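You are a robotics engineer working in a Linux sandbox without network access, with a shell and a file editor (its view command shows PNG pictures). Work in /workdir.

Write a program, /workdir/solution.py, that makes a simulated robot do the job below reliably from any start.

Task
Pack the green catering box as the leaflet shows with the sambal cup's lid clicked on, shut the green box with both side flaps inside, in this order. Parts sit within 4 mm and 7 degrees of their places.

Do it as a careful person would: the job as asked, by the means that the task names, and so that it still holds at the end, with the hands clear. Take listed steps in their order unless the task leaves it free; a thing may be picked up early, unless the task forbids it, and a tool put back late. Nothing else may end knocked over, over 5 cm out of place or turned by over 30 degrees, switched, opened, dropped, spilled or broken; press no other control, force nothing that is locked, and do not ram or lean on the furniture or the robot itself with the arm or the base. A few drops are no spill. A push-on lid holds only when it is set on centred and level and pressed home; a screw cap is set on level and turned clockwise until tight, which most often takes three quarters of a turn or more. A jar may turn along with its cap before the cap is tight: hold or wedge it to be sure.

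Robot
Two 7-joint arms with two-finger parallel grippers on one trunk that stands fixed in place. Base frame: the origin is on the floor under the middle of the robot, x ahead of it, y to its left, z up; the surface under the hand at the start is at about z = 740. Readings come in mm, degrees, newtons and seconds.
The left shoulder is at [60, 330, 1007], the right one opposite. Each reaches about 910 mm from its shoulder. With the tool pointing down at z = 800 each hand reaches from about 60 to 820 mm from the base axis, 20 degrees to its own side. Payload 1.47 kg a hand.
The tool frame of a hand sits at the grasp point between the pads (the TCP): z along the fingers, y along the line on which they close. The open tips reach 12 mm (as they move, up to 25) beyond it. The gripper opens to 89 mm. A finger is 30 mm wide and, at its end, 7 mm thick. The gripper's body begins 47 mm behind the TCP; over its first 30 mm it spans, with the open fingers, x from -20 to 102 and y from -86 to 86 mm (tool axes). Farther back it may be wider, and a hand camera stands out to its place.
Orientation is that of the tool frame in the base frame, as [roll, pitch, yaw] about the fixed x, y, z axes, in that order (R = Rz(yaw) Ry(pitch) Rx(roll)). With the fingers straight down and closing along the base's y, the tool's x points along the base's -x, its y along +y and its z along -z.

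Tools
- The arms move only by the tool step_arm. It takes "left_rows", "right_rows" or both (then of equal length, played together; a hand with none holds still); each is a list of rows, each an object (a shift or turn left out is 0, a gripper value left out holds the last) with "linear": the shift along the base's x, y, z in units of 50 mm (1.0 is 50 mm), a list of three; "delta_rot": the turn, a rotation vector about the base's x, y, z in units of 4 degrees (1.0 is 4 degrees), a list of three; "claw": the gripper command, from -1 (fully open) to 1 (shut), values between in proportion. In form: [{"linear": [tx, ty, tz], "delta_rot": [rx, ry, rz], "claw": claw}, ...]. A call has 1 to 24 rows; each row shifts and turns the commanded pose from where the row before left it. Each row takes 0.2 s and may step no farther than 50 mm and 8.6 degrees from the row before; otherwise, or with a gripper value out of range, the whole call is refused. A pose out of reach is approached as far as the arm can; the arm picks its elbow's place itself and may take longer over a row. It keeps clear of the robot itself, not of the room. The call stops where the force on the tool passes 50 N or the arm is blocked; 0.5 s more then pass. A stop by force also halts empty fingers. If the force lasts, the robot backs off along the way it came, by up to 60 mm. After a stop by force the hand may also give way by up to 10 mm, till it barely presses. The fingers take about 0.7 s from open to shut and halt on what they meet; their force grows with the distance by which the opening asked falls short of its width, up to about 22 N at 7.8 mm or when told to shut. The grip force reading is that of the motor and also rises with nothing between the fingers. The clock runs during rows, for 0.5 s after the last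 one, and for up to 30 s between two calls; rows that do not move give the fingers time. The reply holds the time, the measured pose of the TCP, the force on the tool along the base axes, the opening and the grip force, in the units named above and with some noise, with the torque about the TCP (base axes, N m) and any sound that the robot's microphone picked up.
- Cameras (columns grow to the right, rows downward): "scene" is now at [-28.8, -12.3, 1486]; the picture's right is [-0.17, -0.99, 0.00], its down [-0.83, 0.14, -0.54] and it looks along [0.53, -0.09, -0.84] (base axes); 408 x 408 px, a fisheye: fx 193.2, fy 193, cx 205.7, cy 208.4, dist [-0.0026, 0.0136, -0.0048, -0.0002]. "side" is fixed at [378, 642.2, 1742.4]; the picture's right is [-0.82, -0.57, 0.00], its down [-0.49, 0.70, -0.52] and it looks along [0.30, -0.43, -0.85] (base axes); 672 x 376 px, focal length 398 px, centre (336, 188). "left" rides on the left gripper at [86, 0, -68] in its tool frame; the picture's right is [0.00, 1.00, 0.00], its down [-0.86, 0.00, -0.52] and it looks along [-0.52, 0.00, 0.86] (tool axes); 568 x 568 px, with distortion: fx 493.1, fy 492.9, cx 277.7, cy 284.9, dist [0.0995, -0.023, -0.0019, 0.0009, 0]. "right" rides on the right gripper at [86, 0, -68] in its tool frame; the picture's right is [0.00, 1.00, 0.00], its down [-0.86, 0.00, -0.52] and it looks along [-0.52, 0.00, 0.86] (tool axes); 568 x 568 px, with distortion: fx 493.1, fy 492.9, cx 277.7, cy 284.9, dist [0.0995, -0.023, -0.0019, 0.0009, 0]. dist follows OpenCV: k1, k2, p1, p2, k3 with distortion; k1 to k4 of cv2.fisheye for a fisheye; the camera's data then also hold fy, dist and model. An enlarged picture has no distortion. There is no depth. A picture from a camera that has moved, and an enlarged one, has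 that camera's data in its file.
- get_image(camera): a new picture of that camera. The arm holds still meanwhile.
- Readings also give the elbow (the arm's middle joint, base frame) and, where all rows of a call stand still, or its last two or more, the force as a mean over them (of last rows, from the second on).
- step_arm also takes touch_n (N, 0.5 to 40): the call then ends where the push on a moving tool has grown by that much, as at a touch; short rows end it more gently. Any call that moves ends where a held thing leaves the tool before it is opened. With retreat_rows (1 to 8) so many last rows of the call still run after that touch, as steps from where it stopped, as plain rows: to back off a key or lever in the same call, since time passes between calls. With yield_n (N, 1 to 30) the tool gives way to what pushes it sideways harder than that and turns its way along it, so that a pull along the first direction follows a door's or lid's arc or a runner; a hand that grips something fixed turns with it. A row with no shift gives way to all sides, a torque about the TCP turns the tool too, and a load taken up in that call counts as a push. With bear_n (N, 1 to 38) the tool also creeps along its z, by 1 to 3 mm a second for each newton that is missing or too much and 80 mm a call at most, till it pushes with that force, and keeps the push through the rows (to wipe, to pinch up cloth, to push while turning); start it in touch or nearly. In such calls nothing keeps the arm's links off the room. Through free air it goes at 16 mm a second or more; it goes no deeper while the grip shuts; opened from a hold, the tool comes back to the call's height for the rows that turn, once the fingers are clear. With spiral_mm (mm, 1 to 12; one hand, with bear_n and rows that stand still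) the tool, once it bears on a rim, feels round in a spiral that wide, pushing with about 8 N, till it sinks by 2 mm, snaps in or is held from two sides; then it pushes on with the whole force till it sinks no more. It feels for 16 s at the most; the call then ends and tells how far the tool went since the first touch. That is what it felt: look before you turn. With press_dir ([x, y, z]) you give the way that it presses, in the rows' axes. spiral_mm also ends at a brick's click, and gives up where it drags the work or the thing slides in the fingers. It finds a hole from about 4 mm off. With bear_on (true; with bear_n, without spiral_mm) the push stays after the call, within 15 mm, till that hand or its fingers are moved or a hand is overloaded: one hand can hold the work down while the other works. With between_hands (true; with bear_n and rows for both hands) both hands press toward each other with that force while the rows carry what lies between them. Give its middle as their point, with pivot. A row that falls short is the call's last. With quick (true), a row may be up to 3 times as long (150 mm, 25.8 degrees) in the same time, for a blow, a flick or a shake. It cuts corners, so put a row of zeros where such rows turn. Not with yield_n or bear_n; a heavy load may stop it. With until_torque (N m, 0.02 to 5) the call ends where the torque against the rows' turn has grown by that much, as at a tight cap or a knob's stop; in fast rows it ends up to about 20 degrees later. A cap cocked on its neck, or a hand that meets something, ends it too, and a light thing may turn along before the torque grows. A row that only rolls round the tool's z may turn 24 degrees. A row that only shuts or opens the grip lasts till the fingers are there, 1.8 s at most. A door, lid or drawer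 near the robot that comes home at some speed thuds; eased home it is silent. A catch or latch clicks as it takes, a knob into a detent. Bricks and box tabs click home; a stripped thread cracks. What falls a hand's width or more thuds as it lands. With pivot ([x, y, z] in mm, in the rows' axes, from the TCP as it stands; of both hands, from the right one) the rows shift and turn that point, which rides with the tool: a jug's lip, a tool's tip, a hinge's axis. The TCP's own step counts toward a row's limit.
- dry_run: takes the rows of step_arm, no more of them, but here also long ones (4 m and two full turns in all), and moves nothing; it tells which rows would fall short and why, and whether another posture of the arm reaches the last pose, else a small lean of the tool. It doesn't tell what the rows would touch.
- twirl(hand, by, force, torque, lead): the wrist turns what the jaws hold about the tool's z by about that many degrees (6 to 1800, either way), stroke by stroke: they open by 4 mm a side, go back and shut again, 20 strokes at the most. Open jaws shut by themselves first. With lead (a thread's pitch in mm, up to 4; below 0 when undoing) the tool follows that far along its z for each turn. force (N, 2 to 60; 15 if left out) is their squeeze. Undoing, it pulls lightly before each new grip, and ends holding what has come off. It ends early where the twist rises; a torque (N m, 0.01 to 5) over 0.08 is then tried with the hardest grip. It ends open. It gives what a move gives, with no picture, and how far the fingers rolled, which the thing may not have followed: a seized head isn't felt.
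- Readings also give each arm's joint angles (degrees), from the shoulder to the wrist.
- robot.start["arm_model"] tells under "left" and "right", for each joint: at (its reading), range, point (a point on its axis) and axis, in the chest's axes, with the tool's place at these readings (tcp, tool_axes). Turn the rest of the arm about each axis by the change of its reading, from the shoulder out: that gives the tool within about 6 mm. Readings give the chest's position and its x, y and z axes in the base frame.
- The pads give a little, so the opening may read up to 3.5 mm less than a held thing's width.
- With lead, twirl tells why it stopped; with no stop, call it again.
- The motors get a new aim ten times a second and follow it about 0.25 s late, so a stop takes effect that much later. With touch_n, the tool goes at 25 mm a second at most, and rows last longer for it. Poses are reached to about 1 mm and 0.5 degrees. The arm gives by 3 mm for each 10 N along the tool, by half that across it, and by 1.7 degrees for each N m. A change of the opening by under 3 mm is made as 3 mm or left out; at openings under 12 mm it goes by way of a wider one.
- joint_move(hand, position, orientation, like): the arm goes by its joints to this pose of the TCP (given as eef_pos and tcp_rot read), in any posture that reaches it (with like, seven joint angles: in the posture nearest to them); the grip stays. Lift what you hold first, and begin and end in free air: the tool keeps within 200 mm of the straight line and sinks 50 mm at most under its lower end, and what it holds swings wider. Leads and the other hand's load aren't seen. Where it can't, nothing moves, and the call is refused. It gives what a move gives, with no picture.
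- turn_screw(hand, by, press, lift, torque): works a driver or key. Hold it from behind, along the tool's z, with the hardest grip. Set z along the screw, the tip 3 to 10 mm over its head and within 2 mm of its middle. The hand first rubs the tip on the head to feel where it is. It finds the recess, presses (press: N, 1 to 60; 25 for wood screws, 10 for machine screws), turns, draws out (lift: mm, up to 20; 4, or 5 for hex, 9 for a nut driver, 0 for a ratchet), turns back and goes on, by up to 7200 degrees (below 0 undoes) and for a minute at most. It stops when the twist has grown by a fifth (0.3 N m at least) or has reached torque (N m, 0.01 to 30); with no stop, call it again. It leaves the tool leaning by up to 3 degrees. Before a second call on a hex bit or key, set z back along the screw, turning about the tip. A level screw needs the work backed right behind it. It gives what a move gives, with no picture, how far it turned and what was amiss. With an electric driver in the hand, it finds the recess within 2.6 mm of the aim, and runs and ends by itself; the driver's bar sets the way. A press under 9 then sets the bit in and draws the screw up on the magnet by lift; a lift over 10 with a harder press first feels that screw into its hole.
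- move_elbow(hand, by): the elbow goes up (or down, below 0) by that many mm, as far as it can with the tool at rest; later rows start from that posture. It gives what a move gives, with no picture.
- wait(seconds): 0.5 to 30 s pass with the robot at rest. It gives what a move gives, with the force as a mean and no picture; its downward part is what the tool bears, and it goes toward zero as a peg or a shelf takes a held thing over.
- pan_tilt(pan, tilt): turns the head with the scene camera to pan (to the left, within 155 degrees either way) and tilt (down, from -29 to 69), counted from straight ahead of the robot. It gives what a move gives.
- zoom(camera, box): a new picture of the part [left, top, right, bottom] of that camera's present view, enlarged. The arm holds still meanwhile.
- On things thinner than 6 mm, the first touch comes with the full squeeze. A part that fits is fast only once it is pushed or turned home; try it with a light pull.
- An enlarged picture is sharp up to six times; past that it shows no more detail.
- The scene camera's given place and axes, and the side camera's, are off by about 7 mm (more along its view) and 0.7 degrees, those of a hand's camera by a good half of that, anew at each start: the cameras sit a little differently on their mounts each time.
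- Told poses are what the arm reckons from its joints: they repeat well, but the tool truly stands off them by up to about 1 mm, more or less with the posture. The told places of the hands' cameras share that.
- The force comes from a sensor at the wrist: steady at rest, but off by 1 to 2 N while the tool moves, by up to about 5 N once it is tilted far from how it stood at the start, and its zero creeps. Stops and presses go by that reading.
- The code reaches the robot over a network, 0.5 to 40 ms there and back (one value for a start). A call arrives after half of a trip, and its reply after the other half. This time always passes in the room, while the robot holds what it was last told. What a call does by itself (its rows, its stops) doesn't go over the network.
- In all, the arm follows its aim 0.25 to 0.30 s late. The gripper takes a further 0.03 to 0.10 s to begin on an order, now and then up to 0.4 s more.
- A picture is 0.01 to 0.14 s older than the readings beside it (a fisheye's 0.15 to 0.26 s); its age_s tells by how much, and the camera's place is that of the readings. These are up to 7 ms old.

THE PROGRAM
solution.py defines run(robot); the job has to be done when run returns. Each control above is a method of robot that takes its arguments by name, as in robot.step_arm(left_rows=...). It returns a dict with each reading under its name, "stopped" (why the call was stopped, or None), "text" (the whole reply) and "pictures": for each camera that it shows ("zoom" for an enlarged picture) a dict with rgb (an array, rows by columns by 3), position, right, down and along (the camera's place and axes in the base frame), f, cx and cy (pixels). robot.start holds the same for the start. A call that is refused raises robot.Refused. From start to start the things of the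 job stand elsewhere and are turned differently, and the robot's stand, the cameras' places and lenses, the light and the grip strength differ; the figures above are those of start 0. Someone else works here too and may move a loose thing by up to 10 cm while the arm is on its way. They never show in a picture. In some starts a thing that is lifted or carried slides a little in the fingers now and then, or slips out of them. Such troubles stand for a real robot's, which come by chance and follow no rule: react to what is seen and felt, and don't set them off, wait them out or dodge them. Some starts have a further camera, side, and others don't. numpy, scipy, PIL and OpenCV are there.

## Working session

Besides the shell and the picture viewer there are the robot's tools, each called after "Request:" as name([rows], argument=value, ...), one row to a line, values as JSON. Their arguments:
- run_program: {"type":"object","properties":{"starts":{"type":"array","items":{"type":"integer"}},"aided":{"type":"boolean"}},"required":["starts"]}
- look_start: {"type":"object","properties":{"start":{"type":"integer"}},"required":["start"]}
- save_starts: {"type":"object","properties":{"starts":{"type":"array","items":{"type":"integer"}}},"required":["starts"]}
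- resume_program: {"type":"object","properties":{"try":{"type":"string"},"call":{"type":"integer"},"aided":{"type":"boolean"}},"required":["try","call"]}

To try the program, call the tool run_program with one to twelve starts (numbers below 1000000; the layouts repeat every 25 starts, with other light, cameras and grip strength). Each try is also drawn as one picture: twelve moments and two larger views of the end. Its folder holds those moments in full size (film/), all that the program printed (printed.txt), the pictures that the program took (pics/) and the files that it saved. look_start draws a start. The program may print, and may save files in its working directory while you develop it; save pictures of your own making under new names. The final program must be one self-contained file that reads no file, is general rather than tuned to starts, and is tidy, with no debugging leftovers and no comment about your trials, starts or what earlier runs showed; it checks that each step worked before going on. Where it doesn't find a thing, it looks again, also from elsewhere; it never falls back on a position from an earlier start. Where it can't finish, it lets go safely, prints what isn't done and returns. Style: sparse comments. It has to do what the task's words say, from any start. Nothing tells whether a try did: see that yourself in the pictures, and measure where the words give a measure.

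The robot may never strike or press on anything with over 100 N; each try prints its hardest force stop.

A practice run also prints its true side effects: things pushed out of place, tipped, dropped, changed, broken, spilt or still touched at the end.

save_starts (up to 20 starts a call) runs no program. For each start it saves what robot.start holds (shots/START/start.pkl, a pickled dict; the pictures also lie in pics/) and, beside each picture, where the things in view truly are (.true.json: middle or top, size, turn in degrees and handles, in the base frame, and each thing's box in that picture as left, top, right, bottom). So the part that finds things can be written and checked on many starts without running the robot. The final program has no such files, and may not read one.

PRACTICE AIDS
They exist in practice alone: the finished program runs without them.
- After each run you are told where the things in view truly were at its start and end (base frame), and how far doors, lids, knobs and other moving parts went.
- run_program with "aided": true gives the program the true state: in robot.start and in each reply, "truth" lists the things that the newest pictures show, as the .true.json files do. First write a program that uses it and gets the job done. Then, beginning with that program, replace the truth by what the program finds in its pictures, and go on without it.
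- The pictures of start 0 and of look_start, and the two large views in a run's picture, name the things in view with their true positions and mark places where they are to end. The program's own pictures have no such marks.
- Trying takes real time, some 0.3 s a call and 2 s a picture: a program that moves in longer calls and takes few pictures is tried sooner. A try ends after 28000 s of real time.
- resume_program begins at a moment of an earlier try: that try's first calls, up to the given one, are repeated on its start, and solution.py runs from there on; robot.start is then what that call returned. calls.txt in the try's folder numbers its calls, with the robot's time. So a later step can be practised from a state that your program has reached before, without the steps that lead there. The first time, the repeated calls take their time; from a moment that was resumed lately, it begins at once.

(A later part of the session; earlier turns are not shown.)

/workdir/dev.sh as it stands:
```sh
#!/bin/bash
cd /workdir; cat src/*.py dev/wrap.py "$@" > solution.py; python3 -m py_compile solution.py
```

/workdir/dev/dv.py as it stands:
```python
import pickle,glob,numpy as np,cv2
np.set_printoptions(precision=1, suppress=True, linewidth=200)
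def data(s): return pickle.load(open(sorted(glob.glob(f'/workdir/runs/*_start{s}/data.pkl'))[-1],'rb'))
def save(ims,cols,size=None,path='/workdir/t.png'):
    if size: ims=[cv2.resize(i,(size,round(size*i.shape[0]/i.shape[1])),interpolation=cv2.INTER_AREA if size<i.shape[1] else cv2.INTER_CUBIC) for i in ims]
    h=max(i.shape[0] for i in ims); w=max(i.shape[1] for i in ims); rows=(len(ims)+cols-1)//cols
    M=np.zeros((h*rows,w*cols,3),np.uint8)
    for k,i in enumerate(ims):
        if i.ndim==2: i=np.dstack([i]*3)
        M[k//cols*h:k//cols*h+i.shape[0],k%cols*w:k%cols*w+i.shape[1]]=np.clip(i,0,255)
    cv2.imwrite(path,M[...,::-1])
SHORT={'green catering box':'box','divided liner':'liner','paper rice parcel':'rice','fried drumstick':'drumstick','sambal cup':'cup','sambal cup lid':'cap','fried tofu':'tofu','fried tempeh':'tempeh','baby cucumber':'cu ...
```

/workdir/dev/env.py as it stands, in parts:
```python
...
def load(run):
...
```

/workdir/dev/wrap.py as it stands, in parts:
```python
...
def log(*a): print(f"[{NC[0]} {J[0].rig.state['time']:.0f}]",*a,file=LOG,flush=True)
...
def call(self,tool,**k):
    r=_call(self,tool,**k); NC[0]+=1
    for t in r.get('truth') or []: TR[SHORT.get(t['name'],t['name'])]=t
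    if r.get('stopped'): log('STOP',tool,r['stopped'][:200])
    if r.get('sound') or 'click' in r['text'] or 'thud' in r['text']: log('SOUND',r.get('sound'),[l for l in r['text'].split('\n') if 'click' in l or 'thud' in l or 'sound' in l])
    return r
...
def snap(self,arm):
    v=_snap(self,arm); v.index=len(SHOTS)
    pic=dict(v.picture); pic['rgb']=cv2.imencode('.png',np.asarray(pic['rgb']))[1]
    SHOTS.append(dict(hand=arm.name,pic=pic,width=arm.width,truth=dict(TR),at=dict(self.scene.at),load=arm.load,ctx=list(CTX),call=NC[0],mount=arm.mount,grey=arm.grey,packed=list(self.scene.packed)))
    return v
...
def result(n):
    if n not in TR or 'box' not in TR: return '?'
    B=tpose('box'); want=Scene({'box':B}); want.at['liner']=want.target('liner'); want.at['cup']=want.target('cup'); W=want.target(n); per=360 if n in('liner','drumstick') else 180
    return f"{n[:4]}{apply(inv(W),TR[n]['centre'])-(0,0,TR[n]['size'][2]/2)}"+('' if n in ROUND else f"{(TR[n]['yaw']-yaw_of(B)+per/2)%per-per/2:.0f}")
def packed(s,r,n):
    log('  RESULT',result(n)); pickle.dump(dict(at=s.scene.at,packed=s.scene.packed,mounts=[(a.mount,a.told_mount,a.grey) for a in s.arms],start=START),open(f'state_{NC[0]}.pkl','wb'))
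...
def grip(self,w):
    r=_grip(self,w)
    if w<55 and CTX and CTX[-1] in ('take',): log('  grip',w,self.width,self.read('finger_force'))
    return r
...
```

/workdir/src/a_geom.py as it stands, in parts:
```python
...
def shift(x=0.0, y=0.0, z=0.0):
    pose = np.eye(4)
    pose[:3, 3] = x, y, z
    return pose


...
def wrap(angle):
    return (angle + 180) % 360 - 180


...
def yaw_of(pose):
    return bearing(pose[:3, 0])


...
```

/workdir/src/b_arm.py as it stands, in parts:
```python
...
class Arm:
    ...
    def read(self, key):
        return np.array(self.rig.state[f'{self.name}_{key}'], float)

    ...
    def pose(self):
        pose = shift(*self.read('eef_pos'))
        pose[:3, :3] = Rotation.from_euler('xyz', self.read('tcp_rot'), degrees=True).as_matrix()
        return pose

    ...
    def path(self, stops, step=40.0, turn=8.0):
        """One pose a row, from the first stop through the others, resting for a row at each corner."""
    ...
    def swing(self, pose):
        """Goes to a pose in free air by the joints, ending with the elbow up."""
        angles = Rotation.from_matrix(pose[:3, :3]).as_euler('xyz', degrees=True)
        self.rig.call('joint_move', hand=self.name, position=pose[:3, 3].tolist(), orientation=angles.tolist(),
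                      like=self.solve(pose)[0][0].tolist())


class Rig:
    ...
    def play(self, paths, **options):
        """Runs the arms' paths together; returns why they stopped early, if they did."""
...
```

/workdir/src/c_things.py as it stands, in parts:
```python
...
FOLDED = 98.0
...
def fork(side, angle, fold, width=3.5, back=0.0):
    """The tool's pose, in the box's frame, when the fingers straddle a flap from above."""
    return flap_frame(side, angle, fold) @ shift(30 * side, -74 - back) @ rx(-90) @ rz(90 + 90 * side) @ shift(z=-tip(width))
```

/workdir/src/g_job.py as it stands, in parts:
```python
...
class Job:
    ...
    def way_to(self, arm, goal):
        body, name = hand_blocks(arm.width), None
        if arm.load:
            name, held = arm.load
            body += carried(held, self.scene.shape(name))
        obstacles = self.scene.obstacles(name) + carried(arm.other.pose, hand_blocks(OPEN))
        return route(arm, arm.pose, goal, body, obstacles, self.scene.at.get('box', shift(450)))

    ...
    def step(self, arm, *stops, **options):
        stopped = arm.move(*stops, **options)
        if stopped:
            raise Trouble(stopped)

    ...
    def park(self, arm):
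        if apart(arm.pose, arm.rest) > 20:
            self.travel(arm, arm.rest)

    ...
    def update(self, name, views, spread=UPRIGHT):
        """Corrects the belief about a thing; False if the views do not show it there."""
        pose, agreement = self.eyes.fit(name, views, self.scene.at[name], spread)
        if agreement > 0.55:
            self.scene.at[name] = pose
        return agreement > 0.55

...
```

```bash
cd /workdir; cat src/g_job.py dev/wrap.py dev/env.py dev/v5.py; ls runs | tail -20
```

```text
# ---------------------------------------------------------------- the job

def apart(a, b):
    return norm(a[:3, 3] - b[:3, 3])


def level(pose):
    return shift(*pose[:3, 3]) @ rz(yaw_of(pose))


class Job:
    def __init__(self, robot):
        self.rig, self.scene = Rig(robot), Scene()
        self.arms, self.eyes = self.rig.arms, Eyes(self.rig, self.scene)
        self.overview = []

    # ------------------------------------------------------------ getting about

    def way_to(self, arm, goal):
        body, name = hand_blocks(arm.width), None
        if arm.load:
            name, held = arm.load
            body += carried(held, self.scene.shape(name))
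        obstacles = self.scene.obstacles(name) + carried(arm.other.pose, hand_blocks(OPEN))
        return route(arm, arm.pose, goal, body, obstacles, self.scene.at.get('box', shift(450)))

    def travel(self, arm, *goals):
        """Goes to the first of the goals that can be reached."""
        if goals[0] is not arm.rest:
            self.park(arm.other)
        for goal in np.array(goals)[arm.solve(goals)[1]][:6]:
            stops = self.way_to(arm, goal)
            if stops:
                return self.step(arm, *stops)
        raise Trouble(f'the {arm.name} hand has no free way')

    def step(self, arm, *stops, **options):
        stopped = arm.move(*stops, **options)
        if stopped:
            raise Trouble(stopped)

    def settle(self, arm, goal):
        for _ in range(2):
            if apart(arm.pose, goal) > 0.4:
                self.step(arm, goal)

    def park(self, arm):
        if apart(arm.pose, arm.rest) > 20:
            self.travel(arm, arm.rest)

    # ------------------------------------------------------------ looking

    def look(self, arm, point, distance=300, slant=0, turn=0):
        """A picture of a point from about that side."""
        tries = itertools.product((0, 50, 110), (0, 8, -8, 16, 26), (0, 25, -25, 50, -50, 80, -80))
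        poses = [viewpoint(point, distance + d, arm.azimuth(point) + turn + t, slant + s)
                 for d, s, t in sorted(tries, key=lambda k: k[0] / 4 + 2 * abs(k[1]) + abs(k[2]) / 3)]
        obstacles = self.scene.obstacles()
        if not arm.load and arm.width < OPEN - 5:
            arm.grip(OPEN)
        self.travel(arm, *[pose for pose in poses if clearance(carried(pose, hand_blocks(OPEN)), obstacles, 25) > 20])
        return self.eyes.snap(arm)

    def survey(self):
        left, right = self.arms
        for arm in self.arms:
            arm.swing(viewpoint([420, arm.side * 250, TABLE], 500, 0))
        views = self.overview = [self.eyes.snap(arm) for arm in self.arms]
        rounds = [{arm: viewpoint([x, arm.side * 280, TABLE], 500, 0, slant) for arm in self.arms}
                  for x, slant in ((590, 12), (690, 3))]
        rounds += [{left: viewpoint([450, 0, TABLE], 500, -30), right: right.rest},
                   {left: left.rest, right: viewpoint([720, 0, TABLE], 480, 25, 5)}]
        for goals in rounds:
            self.rig.play({arm: arm.path([arm.pose, goal]) for arm, goal in goals.items()})
            views += [self.eyes.snap(arm) for arm, goal in goals.items() if goal is not arm.rest]
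        self.eyes.balance(views)
        self.eyes.calibrate(views[:4], {})
        for name in ('box',) + ORDER:
            pose, rating = self.eyes.search(name, views)
            if rating > 0.6:
                self.scene.at[name] = pose
        for name in ('box',) + ORDER:
            if name not in self.scene.at:
                self.hunt(name, np.array([560, 0, TABLE]), 520)

    def nearest_arm(self, point):
        return min(self.arms, key=lambda arm: -arm.side * point[1] + 0.15 * norm(arm.pose[:3, 3] - point))

    def hunt(self, name, around, radius=250):
        """Looks for a thing from ever more places, beginning at around."""
        spots = [np.array([x, y, TABLE]) for x in (400, 570, 740) for y in range(-450, 451, 180)]
        spots = sorted((spot for spot in spots if norm(spot - around) < radius + 130), key=lambda spot: norm(spot - around))
        views = []
        for spot, slant in [(around, 25), (around, 0)] + [(spot, slant) for slant in (0, 25) for spot in spots]:
            try:
                views.append(self.look(self.nearest_arm(spot), [*spot[:2], TABLE], 420, slant))
            except Trouble:
                continue
            pose, rating = self.eyes.search(name, views)
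            if rating > 0.6 and len(views) > 1:
                self.scene.at[name] = pose
                return views
        raise Trouble(f'the {name} was not found')

    def update(self, name, views, spread=UPRIGHT):
        """Corrects the belief about a thing; False if the views do not show it there."""
        pose, agreement = self.eyes.fit(name, views, self.scene.at[name], spread)
        if agreement > 0.55:
            self.scene.at[name] = pose
        return agreement > 0.55

    def middle(self, name):
        return apply(self.scene.at[name], (0, 0, SIZE[name][2] / 2))

    # ------------------------------------------------------------ handling

    def take(self, name, way):
        arm, grip, hold = way.arm, GRIP[name], way.turn @ way.grasp
        lean = np.degrees(np.arccos(-hold[2, 2]))
        views = [self.look(arm, self.middle(name), 400 if name == 'box' else 300, 25 if lean > 15 else 0)]
        before = self.scene.at[name]
        if not self.update(name, views) or apart(before, self.scene.at[name]) > 10:
            return False
        arm.grip(grip.approach)
        self.travel(arm, hover(self.scene.at[name], hold))
        views.append(self.eyes.snap(arm))
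        if not self.update(name, views, ANY_LEVEL if name in FOODS else UPRIGHT):
            return False
        goal = self.scene.at[name] @ hold
        self.step(arm, raised(goal, 45))
        self.step(arm, goal, step=10, touch_n=6)
        self.settle(arm, goal)
        arm.grip(grip.squeeze)
        if abs(arm.width - grip.width) > 4:
            raise Trouble(f'the {name} is not between the fingers')
        arm.load = name, inv(arm.pose) @ self.scene.at[name] @ way.turn
        self.gripped = self.eyes.snap(arm)
        self.step(arm, hover(self.scene.at[name], hold), step=20)
        return True

    def put(self, arm, aim):
        """Sets the load down where aim(), asked anew at the last moment, says."""
        name, held = arm.load
        grip = GRIP[name]
        self.travel(arm, hover(aim() @ shift(*grip.drop), inv(held)))
        view = self.eyes.snap(arm)
        goal = aim() @ shift(*grip.drop) @ inv(held)
        self.step(arm, raised(goal, 30))
        self.step(arm, goal, step=10, touch_n=6)
        self.settle(arm, goal)
        if name == 'cap':
            self.press(arm, 20)
        self.scene.at[name] = aim()
        arm.grip(grip.release)
        arm.load = None
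        self.step(arm, raised(arm.pose, HOVER), step=20)

    def press(self, arm, force):
        return self.rig.call('step_arm', **{f'{arm.name}_rows': [{}] * 8}, bear_n=force, press_dir=[0, 0, -1])

    def carry(self, name, aim):
        for _ in range(4):
            ways = transfers(self.arms, self.scene, name, aim()) or transfers(self.arms, self.scene, name, aim(), 3)
            if not ways:
                self.set_aside(name, aim())
            elif self.take(name, ways[0]):
                self.put(ways[0].arm, aim)
                return ways[0].arm
            else:
                self.hunt(name, self.middle(name))
        raise Trouble(f'the {name} could not be taken')

    def set_aside(self, name, goal):
        """Puts a thing where it can be taken in a way that suits its goal."""
        for spot in side_spots(self.scene, name)[:60]:
            then = Scene({**self.scene.at, name: spot}, self.scene.packed)
            if transfers(self.arms, self.scene, name, spot, enough=1) and transfers(self.arms, then, name, goal, enough=1):
                return self.carry(name, lambda: spot)
        raise Trouble(f'the {name} is out of reach')

    def set_box(self):
        """Stands the box where both hands can shut it."""
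        choices = []
        for spot in itertools.islice(box_spots(self.arms, self.scene), 5):
            if spot is self.scene.at['box'] or transfers(self.arms, self.scene, 'box', spot, enough=1):
                choices.append((hard_things(self.arms, self.scene, spot), len(choices), spot))
                if not choices[-1][0]:
                    break
        if not choices:
            raise Trouble('there is no room for the box')
        spot = min(choices)[2]
        first = self.carry('box', lambda: spot) if spot is not self.scene.at['box'] else self.rig.right
        views = [self.look(arm, self.middle('box'), 380, 0, turn) for arm in (first, first.other) for turn in (-70, 0, 70)]
        if not self.update('box', views):
            raise Trouble('the box is not where it was set down')
        still = {name: self.overview for name in ('liner', 'cap', 'cup', 'tofu', 'drumstick')}
        self.eyes.calibrate(views + self.overview[:4], {'box': views, **still})

    def pack(self, name):
        arm = self.carry(name, lambda: self.scene.target(name))
        self.scene.packed.append(name)
        views = [self.look(arm, self.middle('box') - (20, 0, 0), 280, slant, turn) for slant, turn in ((20, -25 * arm.side), (0, 30 * arm.side))]
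        self.update('box', views)
        self.update('liner', views)
        self.update(name, views, ANY_LEVEL)

    def shut(self):
        pass


def run(robot):
    job = Job(robot)
    try:
        job.survey()
        job.set_box()
        for name in ORDER:
            job.pack(name)
        job.shut()
    except Trouble as trouble:
        print('Not done:', trouble)
    for arm in job.arms:
        job.park(arm)


# ================= dev only
import pickle, time as _time, traceback
np.set_printoptions(precision=1, suppress=True, linewidth=200)
SHORT={'green catering box':'box','divided liner':'liner','paper rice parcel':'rice','fried drumstick':'drumstick','sambal cup':'cup','sambal cup lid':'cap','fried tofu':'tofu','fried tempeh':'tempeh','baby cucumber':'cucumber'}
TR={}; LOG=open('log.txt','w'); SHOTS=[]; J=[None]; NC=[0]; CTX=[]
def log(*a): print(f"[{NC[0]} {J[0].rig.state['time']:.0f}]",*a,file=LOG,flush=True)
def tpose(n):
    t=TR[n]; return shift(*t['centre'][:2],t['centre'][2]-t['size'][2]/2)@rz(t['yaw'])
def terr(n,P):
    if n not in TR or P is None: return ''
    T=tpose(n); per=360 if n in('box','liner','drumstick') else 180
    d=apply(P,(0,0,TR[n]['size'][2]/2))-TR[n]['centre']; d=d@level(P)[:3,:3]
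    return f"err {d} "+('' if n in ROUND else f"{(yaw_of(P)-yaw_of(T)+per/2)%per-per/2:.1f}")
_call=Rig.call
def call(self,tool,**k):
    r=_call(self,tool,**k); NC[0]+=1
    for t in r.get('truth') or []: TR[SHORT.get(t['name'],t['name'])]=t
    if r.get('stopped'): log('STOP',tool,r['stopped'][:200])
    if r.get('sound') or 'click' in r['text'] or 'thud' in r['text']: log('SOUND',r.get('sound'),[l for l in r['text'].split('\n') if 'click' in l or 'thud' in l or 'sound' in l])
    return r
Rig.call=call
_snap=Eyes.snap
def snap(self,arm):
    v=_snap(self,arm); v.index=len(SHOTS)
    pic=dict(v.picture); pic['rgb']=cv2.imencode('.png',np.asarray(pic['rgb']))[1]
    SHOTS.append(dict(hand=arm.name,pic=pic,width=arm.width,truth=dict(TR),at=dict(self.scene.at),load=arm.load,ctx=list(CTX),call=NC[0],mount=arm.mount,grey=arm.grey,packed=list(self.scene.packed)))
    return v
Eyes.snap=snap
_fit=Eyes.fit
def fit(self,name,views,guess,*a,**k):
    P,q=_fit(self,name,views,guess,*a,**k)
    if not CTX or CTX[-1]!='search': log('  fit',name,[v.index for v in views],f'{q:.2f} moved {apart(P,guess):.1f}',terr(name,P))
    return P,q
Eyes.fit=fit
def traced(cls,fn,after=None,quiet=False):
    f=getattr(cls,fn)
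    def g(self,*a,**k):
        CTX.append(fn); t=_time.process_time()
        if not quiet: log(fn,*[x if isinstance(x,str) else x.name for x in a if isinstance(x,(str,Arm))])
        try: r=f(self,*a,**k)
        except Trouble as e: log('TROUBLE in',fn,e); raise
        finally: CTX.pop()
        if after: after(self,r,*a)
        return r
    setattr(cls,fn,g)
traced(Eyes,'search',lambda s,r,n,v:log('  search',n,len(v),f'{r[1]:.2f}',terr(n,r[0])),True)
traced(Eyes,'calibrate',lambda s,r,*a:log('  mounts',*[np.r_[(inv(m.told_mount)@m.mount)[:3,3],10*turn_between(m.told_mount,m.mount)] for m in s.rig.arms],terr('box',s.scene.at.get('box'))))
def desc(G): return f"{round(bearing(G[:3,1])+90)%360}/{np.degrees(np.arcsin(G[2,0])):.0f}"
traced(Job,'take',lambda s,r,n,w:log('  took',r,w.arm.name,desc(w.grasp),f'cost {w.cost:.0f} width {w.arm.width} force {w.arm.read("finger_force")}'))
for fn in ('put','hunt','set_aside','set_box','shut'): traced(Job,fn)
def result(n):
    if n not in TR or 'box' not in TR: return '?'
    B=tpose('box'); want=Scene({'box':B}); want.at['liner']=want.target('liner'); want.at['cup']=want.target('cup'); W=want.target(n); per=360 if n in('liner','drumstick') else 180
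    return f"{n[:4]}{apply(inv(W),TR[n]['centre'])-(0,0,TR[n]['size'][2]/2)}"+('' if n in ROUND else f"{(TR[n]['yaw']-yaw_of(B)+per/2)%per-per/2:.0f}")
def packed(s,r,n):
    log('  RESULT',result(n)); pickle.dump(dict(at=s.scene.at,packed=s.scene.packed,mounts=[(a.mount,a.told_mount,a.grey) for a in s.arms],start=START),open(f'state_{NC[0]}.pkl','wb'))
traced(Job,'pack',packed)
_grip=Arm.grip
def grip(self,w):
    r=_grip(self,w)
    if w<55 and CTX and CTX[-1] in ('take',): log('  grip',w,self.width,self.read('finger_force'))
    return r
Arm.grip=grip
_init=Job.__init__
def init(self,robot): _init(self,robot); J[0]=self
Job.__init__=init
_run=run
def run(robot):
    global START
    START={k:v for k,v in robot.start.items() if k!='pictures'}; START['pictures']={h:robot.start['pictures'][h] for h in ('left','right') if h in robot.start.get('pictures',{})}
    t=_time.process_time()
    try: _run(robot)
    except Exception: log(traceback.format_exc()); print(traceback.format_exc()[-300:])
    pickle.dump(dict(shots=SHOTS,start=START),open('shots.pkl','wb'))
    print(f"t={J[0].rig.state['time']:.0f} cpu={_time.process_time()-t:.0f}",*([result(n) for n in ORDER] if TR else []))
import sys,time; sys.path.insert(0,'/workdir/dev')
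from dv import *
import os
exec(''.join(open(f'/workdir/src/{n}').read() for n in sorted(os.listdir('/workdir/src')) if n.endswith('.py')))
np.set_printoptions(precision=1, suppress=True, linewidth=200)
STARTS=(0,1,2,4,5,8,10,14,15,17,18)
class FakeRobot:
    def __init__(s,start): s.start=start
def setup(k):
    d=data(k); rig=Rig(FakeRobot(d['start'])); views={}
    for s in d['shots']:
        arm=getattr(rig,s['hand']); rig.state[arm.name+'_grip_width']=s['width']
        views[SHORT.get(s['tag'],s['tag']),s['hand'][0]]=View(arm,s['pic'])
    T={SHORT[n]:shift(*t['centre'][:2],t['foot_top_z'][0])@rz(t['yaw']) for n,t in d['truth'].items() if n in SHORT}
    return rig,views,T
def balance(rig,V):
    for a in rig.arms:
        px=np.concatenate([v.raw[:350:4,::4].reshape(-1,3) for key,v in V.items() if v.arm is a and key[0].startswith('sur')])+1
        a.grey=(np.median(px/px[:,1:2],0)*np.median(px[:,1])).astype(np.float32)
def draw(v,parts,im=None,z=1,col=(255,0,255),cover=(),common=False):
    if im is None: im=cv2.resize(((np.asarray(v.picture['rgb'])/255.)**0.8*255).astype(np.uint8),None,fx=z,fy=z,interpolation=cv2.INTER_CUBIC)
    a,b,s,n=v.outline(parts,4 if z==1 else 2,common=common); P=np.vstack(parts); P=P[a]+s*(P[b]-P[a]); uv=v.project(P)[~hidden(list(cover),P,v.camera[:3,3])]
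    for u in ((uv+0.5)*z-0.5).round().astype(int):
        if 0<=u[0]<im.shape[1] and 0<=u[1]<im.shape[0]: im[u[1]:u[1]+1+(z>2),u[0]:u[0]+1+(z>2)]=col
    return im
def crop(v,P,half,im,z):
    u=(v.project(P)*z).astype(int); h=half*z; im=np.pad(im,((h,h),(h,h),(0,0))); u=np.clip(u,0,568*z-1); return im[u[1]:u[1]+2*h,u[0]:u[0]+2*h]
def calibrated(k):
    rig,V,T=setup(k); balance(rig,V); f=f'/workdir/data/cal{k}.npy'
    if os.path.exists(f): x=np.load(f)
    else:
        sc=Scene(); sc.at=T; ft=[]; terms=[]
        for key,v in V.items():
            i=0 if v.arm is rig.left else 6
            def cam(x,v=v,i=i): return nudged(v.tool@v.arm.told_mount,x[i:i+6])
            terms.append((v,'box',v.fingers(),lambda x,cam=cam:(cam(x),[apply(T['box']@shift(x[12],x[13],0)@rz(x[14]),p) for p in box_form(105+x[15],[0,0])])))
            terms.append((v,'liner',v.fingers()+sc.blocks('liner'),lambda x,cam=cam:(cam(x),[apply(T['liner']@shift(x[16],x[17],0)@rz(x[18]),FORMS['liner'][0])])))
            if key[0].startswith('sur'): ft.append((v,'fingers',carried(v.tool,[finger_blocks(v.width)[i] for i in (1,6)]),lambda x,v=v,cam=cam:(cam(x),[apply(v.tool,p) for p in pad_form(v.width)])))
        x,q,n=adjust(ft,np.zeros(12),[3,3,5,.3,.3,.3]*2,[45,30,15,6,3,3])
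        x,q,n=adjust(terms+ft,np.r_[x,np.zeros(7)],[5,5,8,1,1,1]*2+[3,3,1,2]+[3,3,1],[10,6,3,3]); np.save(f,x)
    rig.left.mount=nudged(rig.left.told_mount,x[:6]); rig.right.mount=nudged(rig.right.told_mount,x[6:12])
    return rig,V,T
SH={v:k for k,v in SHORT.items()}
def load(run):
    import glob,pickle
    d=pickle.load(open(glob.glob(f'/workdir/runs/*{run}/shots.pkl')[-1] if '_' in run else sorted(glob.glob(f'/workdir/runs/*_start{run}/shots.pkl'))[-1],'rb'))
    rig=Rig(FakeRobot(d['start'])); V=[]
    for s in d['shots']:
        arm=getattr(rig,s['hand']); rig.state[arm.name+'_grip_width']=s['width']; s['pic']['rgb']=cv2.imdecode(s['pic']['rgb'],1)
        v=View(arm,s['pic']); v.s=s; v.index=len(V); arm.mount=s['mount']; arm.grey=s['grey']; V.append(v)
        v.T={n:shift(*t['centre'][:2],t['foot_top_z'][0])@rz(t['yaw']) for n,t in s['truth'].items() if n in SH}
    return rig,V
def bright(v,z=1,g=0.6): return cv2.resize(((np.asarray(v.picture['rgb'])/255.)**g*255).astype(np.uint8),None,fx=z,fy=z,interpolation=cv2.INTER_CUBIC)
exec(open('/workdir/dev/env.py').read())
rig,V=load(sys.argv[1]); ims=[bright(V[int(i)]) for i in sys.argv[3:]]
save(ims,int(sys.argv[2]),1560//int(sys.argv[2]))
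010_start7
011_start10
012_start3
013_start3
014_start7
015_start7
016_start1
016_start14
016_start4
017_start0
017_start10
017_start15
017_start17
017_start18
017_start2
017_start5
017_start8
018_start1
018_start11
018_start6
```

```bash
cd /workdir; cat runs/018_start6/log.txt | cut -c1-150; ls runs/018_start6 | head -30; head -c 1500 runs/018_start6/calls.txt; cat dev/dv.py mo.py
```

```text
[14 19] calibrate
[14 19]   mounts [-3.5  0.  -2.1  0.4 -0.2 -0.2] [-4.2 -3.2 -3.3  2.1 -0.2 -3.5] 
[14 19]   search box 8 0.76 err [-1.7 -2.5 -0.5] -0.1
[14 19]   search liner 8 0.98 err [ 0.9 -1.9 -0. ] -0.0
[14 19]   search drumstick 8 0.90 err [-1.1  1.8 -0. ] 0.2
[14 19]   search rice 8 0.72 err [ 2.4 -1.4 -0. ] 2.4
[14 19]   search cup 8 0.84 err [3.9 0.6 0. ] 
[14 19]   search cap 8 0.85 err [3.7 1.3 0. ] 
[14 19]   search tofu 8 0.88 err [ 0.1 -3.9  0.5] -0.3
[14 19]   search tempeh 8 0.95 err [ 0.3 -3.2  0. ] 0.1
[14 19]   search cucumber 8 0.93 err [-3.7 -1.6  0.5] -0.3
[14 19] set_box
[14 19] take box
[16 34]   fit box [8] 0.98 moved 0.3 err [-1.5 -2.3 -0.5] -0.3
[17 35]   grip 24 23.6 0.2
[19 38]   fit box [8, 9] 0.71 moved 0.1 err [-1.6 -2.2 -0.5] -0.3
[24 45]   grip 0 0.4 16.9
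[26 46]   took True right 180/0 cost 9 width 0.4 force 17.3
[26 46] put right
[48 79]   fit box [12, 13, 14, 15, 16, 17] 0.66 moved 0.9 err [-0.1  1.1 -0.5] 0.1
[48 79] calibrate
[48 79]   mounts [-3.7  0.  -2.2 -0.3 -0.1 -0.5] [-4.7 -3.7 -3.   0.7 -3.5 -5.2] err [ 1.   1.1 -0.5] 0.1
[48 79] pack liner
[48 79] take liner
[50 82]   fit liner [18] 0.97 moved 0.3 err [ 0.5 -1.7  0. ] 0.0
[51 84]   grip 18 18.0 0.0
[53 87]   fit liner [18, 19] 0.73 moved 1.6 err [ 0.5 -0.1  0. ] 0.1
[58 93]   grip 0 1.9 18.5
[60 94]   took True left 0/0 cost 18 width 1.9 force 18.3
[60 94] put left
[74 117]   fit box [22, 23] 0.90 moved 0.9 err [ 0.2  1.6 -0.5] 0.1
[74 117]   fit liner [22, 23] 0.50 moved 5.9 err [-0.4  5.1 -0. ] 0.1
[74 117]   fit liner [22, 23] 0.52 moved 5.6 err [-0.3  4.6  0.9] 0.0
[74 117]   RESULT line[ 1.   2.  -0.5]0
[74 117] pack drumstick
[74 117] take drumstick
[76 124]   fit drumstick [24] 0.92 moved 0.1 err [-0.5  1.8  0. ] 0.1
[79 128]   fit drumstick [24, 25] 0.79 moved 1.9 err [0.3 0.6 1.3] 0.3
[84 133]   grip 36 38.4 5.0
[86 135]   took True left 0/0 cost 56 width 38.4 force 4.6
[86 135] put left
[97 152]   fit box [28, 29] 0.90 moved 0.3 err [ 0.5  1.6 -0.5] 0.1
[97 152]   fit liner [28, 29] 0.49 moved 5.8 err [-0.5  5.9 -0. ] 1.0
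[97 152]   fit drumstick [28, 29] 0.93 moved 3.7 err [0.5 1.4 0.9] -0.3
[97 152]   RESULT drum[-1.9  2.5 -0.5]1
[97 152] pack rice
[97 152] take rice
[99 155]   fit rice [30] 0.87 moved 0.8 err [ 1.7 -1.4 -0. ] 0.1
[102 161]   fit rice [30, 31] 0.75 moved 1.9 err [ 1.3  0.4 -0.5] -0.1
[107 167]   grip 49 51.6 5.7
[109 168]   took True left 270/0 cost 32 width 51.6 force 5.8
[109 168] put left
[122 195]   fit box [34, 35] 0.90 moved 0.5 err [-0.   1.7 -0.5] 0.1
[122 195]   fit liner [34, 35] 0.35 moved 7.3 err [-1.6 -7.  -0. ] 1.4
[122 195]   fit rice [34, 35] 0.74 moved 1.6 err [0.4 1.3 1.8] -0.5
[122 195]   RESULT rice[ 1.8  0.3 -1.5]1
[122 195] pack cup
[122 195] take cup
[125 201]   fit cup [36] 0.81 moved 0.5 err [ 1.6 -0.9  0. ] 
[128 204]   fit cup [36, 37] 0.77 moved 0.7 err [ 2.1 -1.2  0. ] 
[131 213]   grip 37 39.6 4.2
[133 215]   took True right 180/0 cost 4 width 39.6 force 3.3
[133 215] put right
[146 235]   fit box [40, 41] 0.92 moved 0.7 err [ 0.7  1.6 -0.5] 0.1
[146 235]   fit liner [40, 41] 0.42 moved 7.5 err [ 1.7 -6.2 -0. ] 1.2
[146 235]   fit cup [40, 41] 0.70 moved 2.1 err [0.7 1.7 1.3] 
[146 235]   RESULT cup[ 2.6 -0.5 -1.5]
[146 235] pack cap
[146 235] take cap
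[148 239]   fit cap [42] 1.00 moved 0.6 err [ 1.1 -0.7  0. ] 
[151 243]   fit cap [42, 43] 0.91 moved 0.6 err [ 1.2 -0.1 -0. ] 
[156 253]   grip 42 44.9 5.1
[158 255]   took True right 180/0 cost 17 width 44.9 force 5.3
[158 255] put right
[172 278]   fit box [46, 47] 0.93 moved 0.6 err [ 1.1  2.  -0.5] 0.1
[172 278]   fit liner [46, 47] 0.44 moved 6.5 err [ 2.2 -6.  -0. ] 0.1
[172 278]   fit cap [46, 47] 0.92 moved 4.1 err [0.5 1.2 0.1] 
[172 278]   RESULT cap[4.6 3.5 0.5]
[172 278] pack tofu
[172 278] take tofu
[174 283]   fit tofu [48] 0.91 moved 0.6 err [-1.4 -1.4  0.5] -0.0
[175 284]   grip 44 43.6 0.1
[177 285]   fit tofu [48, 49] 0.90 moved 1.1 err [-1.5 -1.7  1.5] -0.1
[182 291]   grip 20 21.6 3.5
[184 293]   took True right 90/0 cost 40 width 21.6 force 4.2
[184 293] put right
[197 314]   fit box [52, 53] 0.94 moved 0.4 err [ 0.7  1.9 -0.5] 0.0
[197 314]   fit liner [52, 53] 0.53 moved 5.9 err [ 2.2 -5.7 -0. ] 0.4
[197 314]   fit tofu [52, 53] 0.79 moved 1.1 err [0.6 1.7 1. ] -0.5
[197 314]   RESULT tofu[-0.4 -1.  -1. ]2
[197 314] pack tempeh
[197 314] take tempeh
[199 319]   fit tempeh [54] 0.90 moved 2.9 err [-1.4 -0.8  0. ] 0.1
[200 320]   grip 40 40.4 0.0
[202 322]   fit tempeh [54, 55] 0.85 moved 0.4 err [-1.8 -0.8 -0. ] 0.0
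[205 327]   grip 17 19.9 4.5
[207 329]   took True right 90/0 cost 14 width 19.9 force 4.5
[207 329] put right
[218 348]   fit box [58, 59] 0.93 moved 0.4 err [ 0.9  1.6 -0.5] 0.1
[218 348]   fit liner [58, 59] 0.50 moved 5.9 err [ 1.5 -5.7 -0. ] -0.4
[218 348]   fit tempeh [58, 59] 0.76 moved 2.2 err [ 0.9  1.9 -0.3] -0.7
[218 348]   RESULT temp[ 1.2 -2.  -1.5]-0
[218 348] pack cucumber
[218 348] take cucumber
[220 352]   fit cucumber [60] 0.97 moved 2.9 err [-1.7  0.4  0.5] -0.2
[221 353]   grip 44 44.4 0.1
[223 355]   fit cucumber [60, 61] 0.92 moved 0.7 err [-1.7  0.8  1.1] -0.4
[228 360]   grip 22 25.2 4.9
[230 362]   took True right 180/0 cost 41 width 25.2 force 5.1
[230 362] put right
[234 369] STOP step_arm stopped in row 3 (right hand): the force on the tool changed by as much as was asked; the commanded pose now lies on the row's
[234 369] TROUBLE in put stopped in row 3 (right hand): the force on the tool changed by as much as was asked; the commanded pose now lies on the row'
[234 369] TROUBLE in pack stopped in row 3 (right hand): the force on the tool changed by as much as was asked; the commanded pose now lies on the row
calls.txt
film
film.png
log.txt
pics
printed.txt
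shots.pkl
solution.py
state_122.pkl
state_146.pkl
state_172.pkl
state_197.pkl
state_218.pkl
state_74.pkl
state_97.pkl
1 4.2 s joint_move
2 8.1 s joint_move
3 8.1 s get_image
4 8.2 s get_image
5 9.3 s step_arm
6 9.3 s get_image
7 9.4 s get_image
8 11.8 s step_arm
9 11.8 s get_image
10 11.8 s get_image
11 15.2 s step_arm
12 15.2 s get_image
13 19.2 s step_arm
14 19.2 s get_image
15 33.8 s step_arm
16 33.8 s get_image
17 35.2 s step_arm
18 38.0 s step_arm
19 38.0 s get_image
20 39.0 s step_arm
21 41.3 s step_arm
22 42.1 s step_arm
23 42.9 s step_arm
24 44.8 s step_arm
25 44.8 s get_image
26 46.2 s step_arm
27 50.0 s step_arm
28 50.0 s get_image
29 51.0 s step_arm
30 52.9 s step_arm
31 53.7 s step_arm
32 54.4 s step_arm
33 55.4 s step_arm
34 56.8 s step_arm
35 58.1 s step_arm
36 62.0 s step_arm
37 62.0 s get_image
38 64.4 s step_arm
39 64.4 s get_image
40 66.9 s step_arm
41 66.9 s get_image
42 70.3 s step_arm
43 73.8 s step_arm
44 73.8 s get_image
45 76.3 s step_arm
46 76.3 s get_image
47 78.8 s step_arm
48 78.8 s get_image
49 82.2 s step_arm
50 82.2 s get_image
51 83.8 s step_arm
52 87.2 s step_arm
53 87.2 s get_image
54 88.0 s step_arm
55 90.4 s step_arm
56 91.1 s step_arm
57 91.9 s step_arm
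58 92.9 s step_arm
59 92.9 s get_image
60 94.2 s step_arm
61 99.8 s step_arm
62 102.1 s step_arm
63 102.1 s get_image
64 103.1 s step_arm
65 104.8 s step_arm
66 105.6 s step_arm
67 106.3 s step_arm
68 107.3 s step_arm
69 108.7 s step_arm
70 110.0 s step_arm
71 112.3 s step_arm
72 112.3 s get_image
73 117.2 s step_arm
74 117.2 s get_image
75 123.5 s step_arm
76 123.5 s get_image
77 124.7 s step_arm
78 127.5import pickle,glob,numpy as np,cv2
np.set_printoptions(precision=1, suppress=True, linewidth=200)
def data(s): return pickle.load(open(sorted(glob.glob(f'/workdir/runs/*_start{s}/data.pkl'))[-1],'rb'))
def save(ims,cols,size=None,path='/workdir/t.png'):
    if size: ims=[cv2.resize(i,(size,round(size*i.shape[0]/i.shape[1])),interpolation=cv2.INTER_AREA if size<i.shape[1] else cv2.INTER_CUBIC) for i in ims]
    h=max(i.shape[0] for i in ims); w=max(i.shape[1] for i in ims); rows=(len(ims)+cols-1)//cols
    M=np.zeros((h*rows,w*cols,3),np.uint8)
    for k,i in enumerate(ims):
        if i.ndim==2: i=np.dstack([i]*3)
        M[k//cols*h:k//cols*h+i.shape[0],k%cols*w:k%cols*w+i.shape[1]]=np.clip(i,0,255)
    cv2.imwrite(path,M[...,::-1])
SHORT={'green catering box':'box','divided liner':'liner','paper rice parcel':'rice','fried drumstick':'drumstick','sambal cup':'cup','sambal cup lid':'cap','fried tofu':'tofu','fried tempeh':'tempeh','baby cucumber':'cucumber'}
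import sys
from PIL import Image
# mo.py dir cols size names... (suffix :r rotates by 180)
d,cols,size=sys.argv[1],int(sys.argv[2]),int(sys.argv[3]); names=sys.argv[4:]
ims=[]
for n in names:
    r=n.endswith(':r'); n=n[:-2] if r else n
    im=Image.open(f'{d}/{n}' + ('' if n.endswith('.png') else '.png')).convert('RGB')
    if r: im=im.rotate(180)
    ims.append(im.resize((size,round(size*im.height/im.width)),Image.LANCZOS))
h=max(i.height for i in ims); rows=(len(ims)+cols-1)//cols
M=Image.new('RGB',(size*cols,h*rows))
for i,im in enumerate(ims): M.paste(im,((i%cols)*size,(i//cols)*h))
M.save('/workdir/t.png')
```

View /workdir/start0/pics/000_side.png

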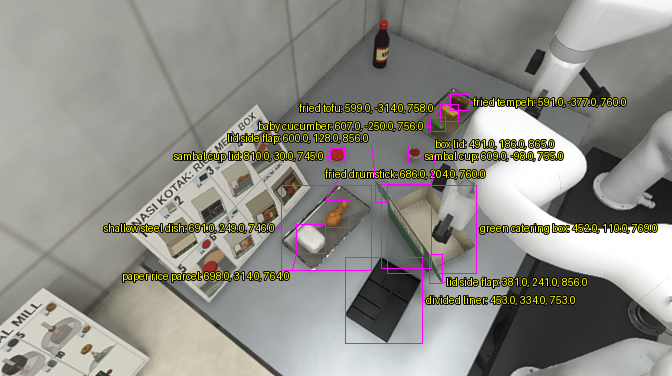

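```bash
cd /workdir; grep -ril "click\|thud\|sound\|heard" runs/*/printed.txt runs/*/log.txt 2>/dev/null | head; grep -rih "click\|thud\|sound\|heard" runs/*/printed.txt | cut -c1-300 | head; tail -5 runs/018_start11/log.txt | cut -c1-200; ls runs/018_start11; python3 - <<'E'
import pickle
d=pickle.load(open('/workdir/runs/018_start6/state_218.pkl','rb'))
print(d['start'].keys()); print(d['start']['text'][:1500])
E
```

```text
           ~~~~~~~~~^^^^^^^^^^^^^
  File "solution.py", line 965, in step
    raise Trouble(stopped)
<run_path>.Trouble: stopped in row 2 (right hand): the arm was blocked (forearm on something outside); the commanded pose is now the measured one

calls.txt
film
film.png
log.txt
pics
printed.txt
shots.pkl
solution.py
state_100.pkl
state_123.pkl
state_149.pkl
state_75.pkl
dict_keys(['stopped', 'text', 'time', 'left_eef_pos', 'left_tcp_rot', 'left_contact_force', 'left_ft_torque', 'left_grip_width', 'left_finger_force', 'left_joint angles', 'left_elbow', 'right_eef_pos', 'right_tcp_rot', 'right_contact_force', 'right_ft_torque', 'right_grip_width', 'right_finger_force', 'right_joint angles', 'right_elbow', 'chest position', 'chest axes', 'head pan, tilt', 'truth', 'arm_model', 'pictures'])
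time: 0.0
left_eef_pos: [459.7, 222.0, 1050.5]
left_tcp_rot: [180.0, 0.0, -179.9]
left_contact_force: [0.0, 0.0, 0.0]
left_ft_torque: [0.0, 0.0, 0.0]
left_grip_width: 88.8
left_finger_force: 0.0
left_joint angles: [70.0, -19.8, -47.0, 116.1, -14.6, 78.1, -152.0]
left_elbow: [73.7, 405.0, 1294.9]
right_eef_pos: [433.3, -164.2, 1062.2]
right_tcp_rot: [-180.0, 0.2, 180.0]
right_contact_force: [0.0, 0.0, 0.0]
right_ft_torque: [0.0, 0.0, 0.0]
right_grip_width: 88.8
right_finger_force: 0.0
right_joint angles: [85.0, -24.0, -50.1, 115.2, -18.5, 81.1, -139.6]
right_elbow: [93.0, -421.1, 1288.0]
chest position: [0.1, 0.0, 1006.9]
chest axes: [[1.0, 0.0004, 0.0], [-0.0004, 1.0, 0.0], [0.0, 0.0, 1.0]]
head pan, tilt: [-24.6, 51.8]
```

```bash
cd /workdir; python3 - <<'E'
import re
s=open('dev/wrap.py').read()
old=s[s.index("    if r.get('sound')"):s.index("    return r\nRig.call")]
new='''    extra=set(r)-KNOWN
    if extra: log('EXTRA',tool,{k:r[k] for k in extra})
    lines=[l for l in r['text'].split('\\n') if l and l.split(':')[0] not in KNOWN and not l.startswith('stopped')]
    for l in lines:
        key=''.join(c for c in l if not c.isdigit())[:40]
        if key not in SAID or 'sound' in l or 'hear' in l: SAID.add(key); log('TEXT',tool,l[:260])
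'''
s=s.replace(old,new)
s=s.replace("_call=Rig.call","""KNOWN={'stopped','text','time','chest position','chest axes','head pan, tilt','truth','arm_model','pictures'}|{h+'_'+k for h in('left','right') for k in('eef_pos','tcp_rot','contact_force','ft_torque','grip_width','finger_force','joint angles','elbow')}; SAID=set()
def joints(): return ' '.join(a.name[0]+str(a.read('joint angles').round().astype(int).tolist()).replace(' ','') for a in J[0].arms)
_call=Rig.call""")
s=s.replace("log('STOP',tool,r['stopped'][:200])","log('STOP',tool,r['stopped'][:200],joints())")
s=s.replace("log('  RESULT',result(n));","log('  RESULT',result(n),joints());")
open('dev/wrap.py','w').write(s)
open('dev/res.py','w').write('''

class Proxy:
    def __init__(s,robot,start): s.robot,s.start=robot,start
    def __getattr__(s,k): return getattr(s.robot,k)
def resumed(robot,path):
    global START
    st=pickle.load(open(path,'rb')); START=st['start']; job=Job(Proxy(robot,START))
    job.scene.at.update(st['at']); job.scene.packed[:]=st['packed']
    for a,(m,t,g) in zip(job.arms,st['mounts']): a.mount,a.told_mount,a.grey=m,t,g
    job.rig.call('wait',seconds=0.5)
    return job
def run(robot):
    job=resumed(robot,RESUME); t=_time.process_time()
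    try: experiment(job)
    except Exception: log(traceback.format_exc()); print(traceback.format_exc()[-300:])
    pickle.dump(dict(shots=SHOTS,start=START),open('shots.pkl','wb'))
    print(f"t={J[0].rig.state['time']:.0f} cpu={_time.process_time()-t:.0f}")
def state(tag):
    r=J[0].rig.call('get_image',camera='scene')
    print(tag,joints(),*[a.read('contact_force') for a in J[0].arms],*[a.width for a in J[0].arms],*[f"{t['name']}:{t.get('now')}" for t in r.get('truth',[]) if 'now' in t])
''')
E
cat > dev/x1.py <<'E'
RESUME='/workdir/runs/018_start6/state_218.pkl'
def experiment(job):
    sc=job.scene; box=sc.at['box']; L,R=job.arms
    print(box[:3,3],yaw_of(box))
    for a in job.arms: job.park(a)
    for a in job.arms: a.swing(a.rest)
    state('rest')
    lid=107
    for a in job.arms:
        side=-a.side
        a.grip(25)
        top=box@fork(side,lid,0,25,70)
        job.step(a,*job.way_to(a,top))
        job.eyes.snap(a)
        job.step(a,box@fork(side,lid,0,25,0),step=20)
        a.grip(3.5); job.eyes.snap(a)
        job.rig.play({a:np.array([a.pose]+[box@fork(side,lid,f) for f in np.linspace(0,FOLDED,15)])})
        state('folded')
    R.grip(0)
    for a0,a1 in ((lid,80),(80,60),(60,45)):
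        print(job.rig.play({a:np.array([a.pose]+[box@fork(-a.side,t,FOLDED) for t in np.linspace(a0,a1,7)[1:]]) for a in job.arms}))
        state(f'lid {a1}')
    for a in job.arms: job.eyes.snap(a)
    for a in job.arms: a.grip(14)
    state('open')
    job.rig.play({a:a.path([a.pose,a.pose@shift(z=-70)],15) for a in job.arms})
    state('out')
    job.rig.call('wait',seconds=5)
    state('later')
E
./dev.sh dev/res.py dev/x1.py
```

```text
(no output)
```

Request:
resume_program(try="018_start6", call=218, aided=true)

```text
start 6: the program ran to its end; ended at 396 s after 37 calls; force stops 0; side effects: none; picture: runs/019_start6/film.png
truly, at the start (base frame, mm): green catering box middle [519.0, -57.0, 769.0], turned 148.0 degrees; divided liner middle [445.0, 223.0, 753.0], turned 88.0 degrees; paper rice parcel middle [723.0, 285.0, 764.0], turned -113.0 degrees; baby cucumber middle [673.0, -334.0, 756.0], turned -16.0 degrees; fried drumstick middle [681.0, 184.0, 760.0], turned -105.0 degrees; sambal cup middle [523.0, -250.0, 755.0], turned -126.0 degrees; fried tofu middle [666.0, -398.0, 758.0], turned -101.0 degrees; fried tempeh middle [660.0, -461.0, 760.0], turned -92.0 degrees; sambal cup lid middle [710.0, -141.0, 745.0], turned 2.0 degrees; box lid middle [473.0, -130.0, 865.0], turned to -8.1 degrees (shut 97.0, open 0.0); lid side flap middle [370.0, -63.0, 856.0], turned to -0.0 degrees (shut 101.0, open 0.0); lid side flap middle [578.0, -194.0, 856.0], turned to -0.0 degrees (shut 101.0, open 0.0); shallow steel dish middle [698.0, 225.0, 746.0], turned -113.0 degrees
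truly, at the end (base frame, mm): green catering box middle [466.0, -2.0, 769.0], turned -90.0 degrees; divided liner middle [467.0, -2.0, 754.0], turned -91.0 degrees; paper rice parcel middle [484.0, 53.0, 763.0], turned -90.0 degrees; baby cucumber middle [673.0, -334.0, 756.0], turned -16.0 degrees; fried drumstick middle [502.0, -30.0, 760.0], turned -89.0 degrees; sambal cup middle [444.0, 3.0, 758.0], turned 8.0 degrees; fried tofu middle [439.0, -44.0, 758.0], turned -88.0 degrees; fried tempeh middle [437.0, -75.0, 759.0], turned -91.0 degrees; sambal cup lid middle [445.0, -10.0, 776.0], turned 28.0 degrees; lid side flap middle [476.0, -103.0, 824.0], turned to 91.7 degrees (shut 101.0, open 0.0); lid side flap middle [477.0, 99.0, 824.0], turned to 91.7 degrees (shut 101.0, open 0.0); box lid middle [485.0, -2.0, 845.0], turned to 52.7 degrees (shut 97.0, open 0.0); shallow steel dish middle [698.0, 225.0, 746.0], turned -113.0 degrees; shallow steel dish middle [666.0, -398.0, 746.0], turned -96.0 degrees
truly, parts that move: box lid turns from 97 (shut) to 0 (open) degrees: -8.1 at the start, -10.6 to 52.7 on the way, 52.7 at the end; lid side flap turns from 101 (shut) to 0 (open) degrees: -0 at the start, -0 to -0 on the way, -0 at the end; lid side flap turns from 101 (shut) to 0 (open) degrees: -0 at the start, -0 to -0 on the way, -0 at the end; lid side flap turns from 101 (shut) to 0 (open) degrees: -0 at the start, -0 to -0 on the way, -0 at the end; lid side flap turns from 101 (shut) to 0 (open) degrees: -0 at the start, -0 to -0 on the way, -0 at the end; lid side flap turns from 101 (shut) to 0 (open) degrees: -0 at the start, -0 to -0 on the way, -0 at the end; lid side flap turns from 101 (shut) to 0 (open) degrees: -0 at the start, -0 to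 -0 on the way, -0 at the end; lid side flap turns from 101 (shut) to 0 (open) degrees: -0 at the start, -0 to -0 on the way, -0 at the end
[466.6  -1.9 740. ] -89.94932506696956
rest l[-20,-46,-1,139,3,78,-21] r[-21,-46,0,138,4,78,-22] [ 0.2 -0.1  0.5] [0.3 0.1 0.2] 88.8 88.8 lid side flap:-0.0 lid side flap:-0.0
folded l[23,28,0,89,7,79,29] r[-21,-46,0,138,4,78,-22] [-0.4  0.7 -0.3] [ 0.3  0.4 -0.2] 3.6 88.8 lid side flap:98.2 box lid:-8.1 lid side flap:-0.0
folded l[23,28,0,89,7,79,29] r[23,27,0,90,7,79,29] [-0.1  0.4 -0.4] [ 0.6 -0.1  0.1] 3.6 3.6 lid side flap:96.5 lid side flap:95.2 box lid:-10.6
None
lid 80 l[30,4,0,129,-8,39,44] r[30,4,0,129,-8,39,44] [0.4 0.3 0.7] [ 0.7 -1.1  2. ] 3.6 0.4 lid side flap:97.7 lid side flap:96.0 box lid:16.7
None
lid 60 l[30,-2,1,145,-54,18,88] r[29,-2,1,145,-54,18,87] [ 0.5 -0.4  0.8] [ 1.2 -1.5  1.5] 3.6 0.4 lid side flap:98.1 lid side flap:94.6 box lid:36.0
None
lid 45 l[31,0,4,147,-104,25,140] r[30,0,5,148,-105,25,140] [ 1.2 -0.5  1. ] [ 1.1 -0.7  2.6] 3.6 0.4 lid side flap:97.5 lid side flap:95.9 box lid:51.9
open l[31,0,4,147,-104,25,140] r[30,0,5,148,-103,25,139] [ 1.  -0.4  0.8] [0.4 0.  0.1] 13.7 13.9 lid side flap:91.7 lid side flap:91.7 box lid:52.7
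out l[34,-17,7,157,-83,26,123] r[33,-17,8,157,-82,26,122] [ 1.2 -0.5  1.4] [0.3 0.1 0.1] 13.7 13.9 lid side flap:91.7 lid side flap:91.7 box lid:52.7
later l[34,-17,7,156,-83,26,123] r[33,-17,8,157,-82,26,121] [ 1.1 -0.6  1.6] [0.4 0.2 0. ] 13.7 13.9 lid side flap:91.7 lid side flap:91.7 box lid:52.7
t=396 cpu=0
```

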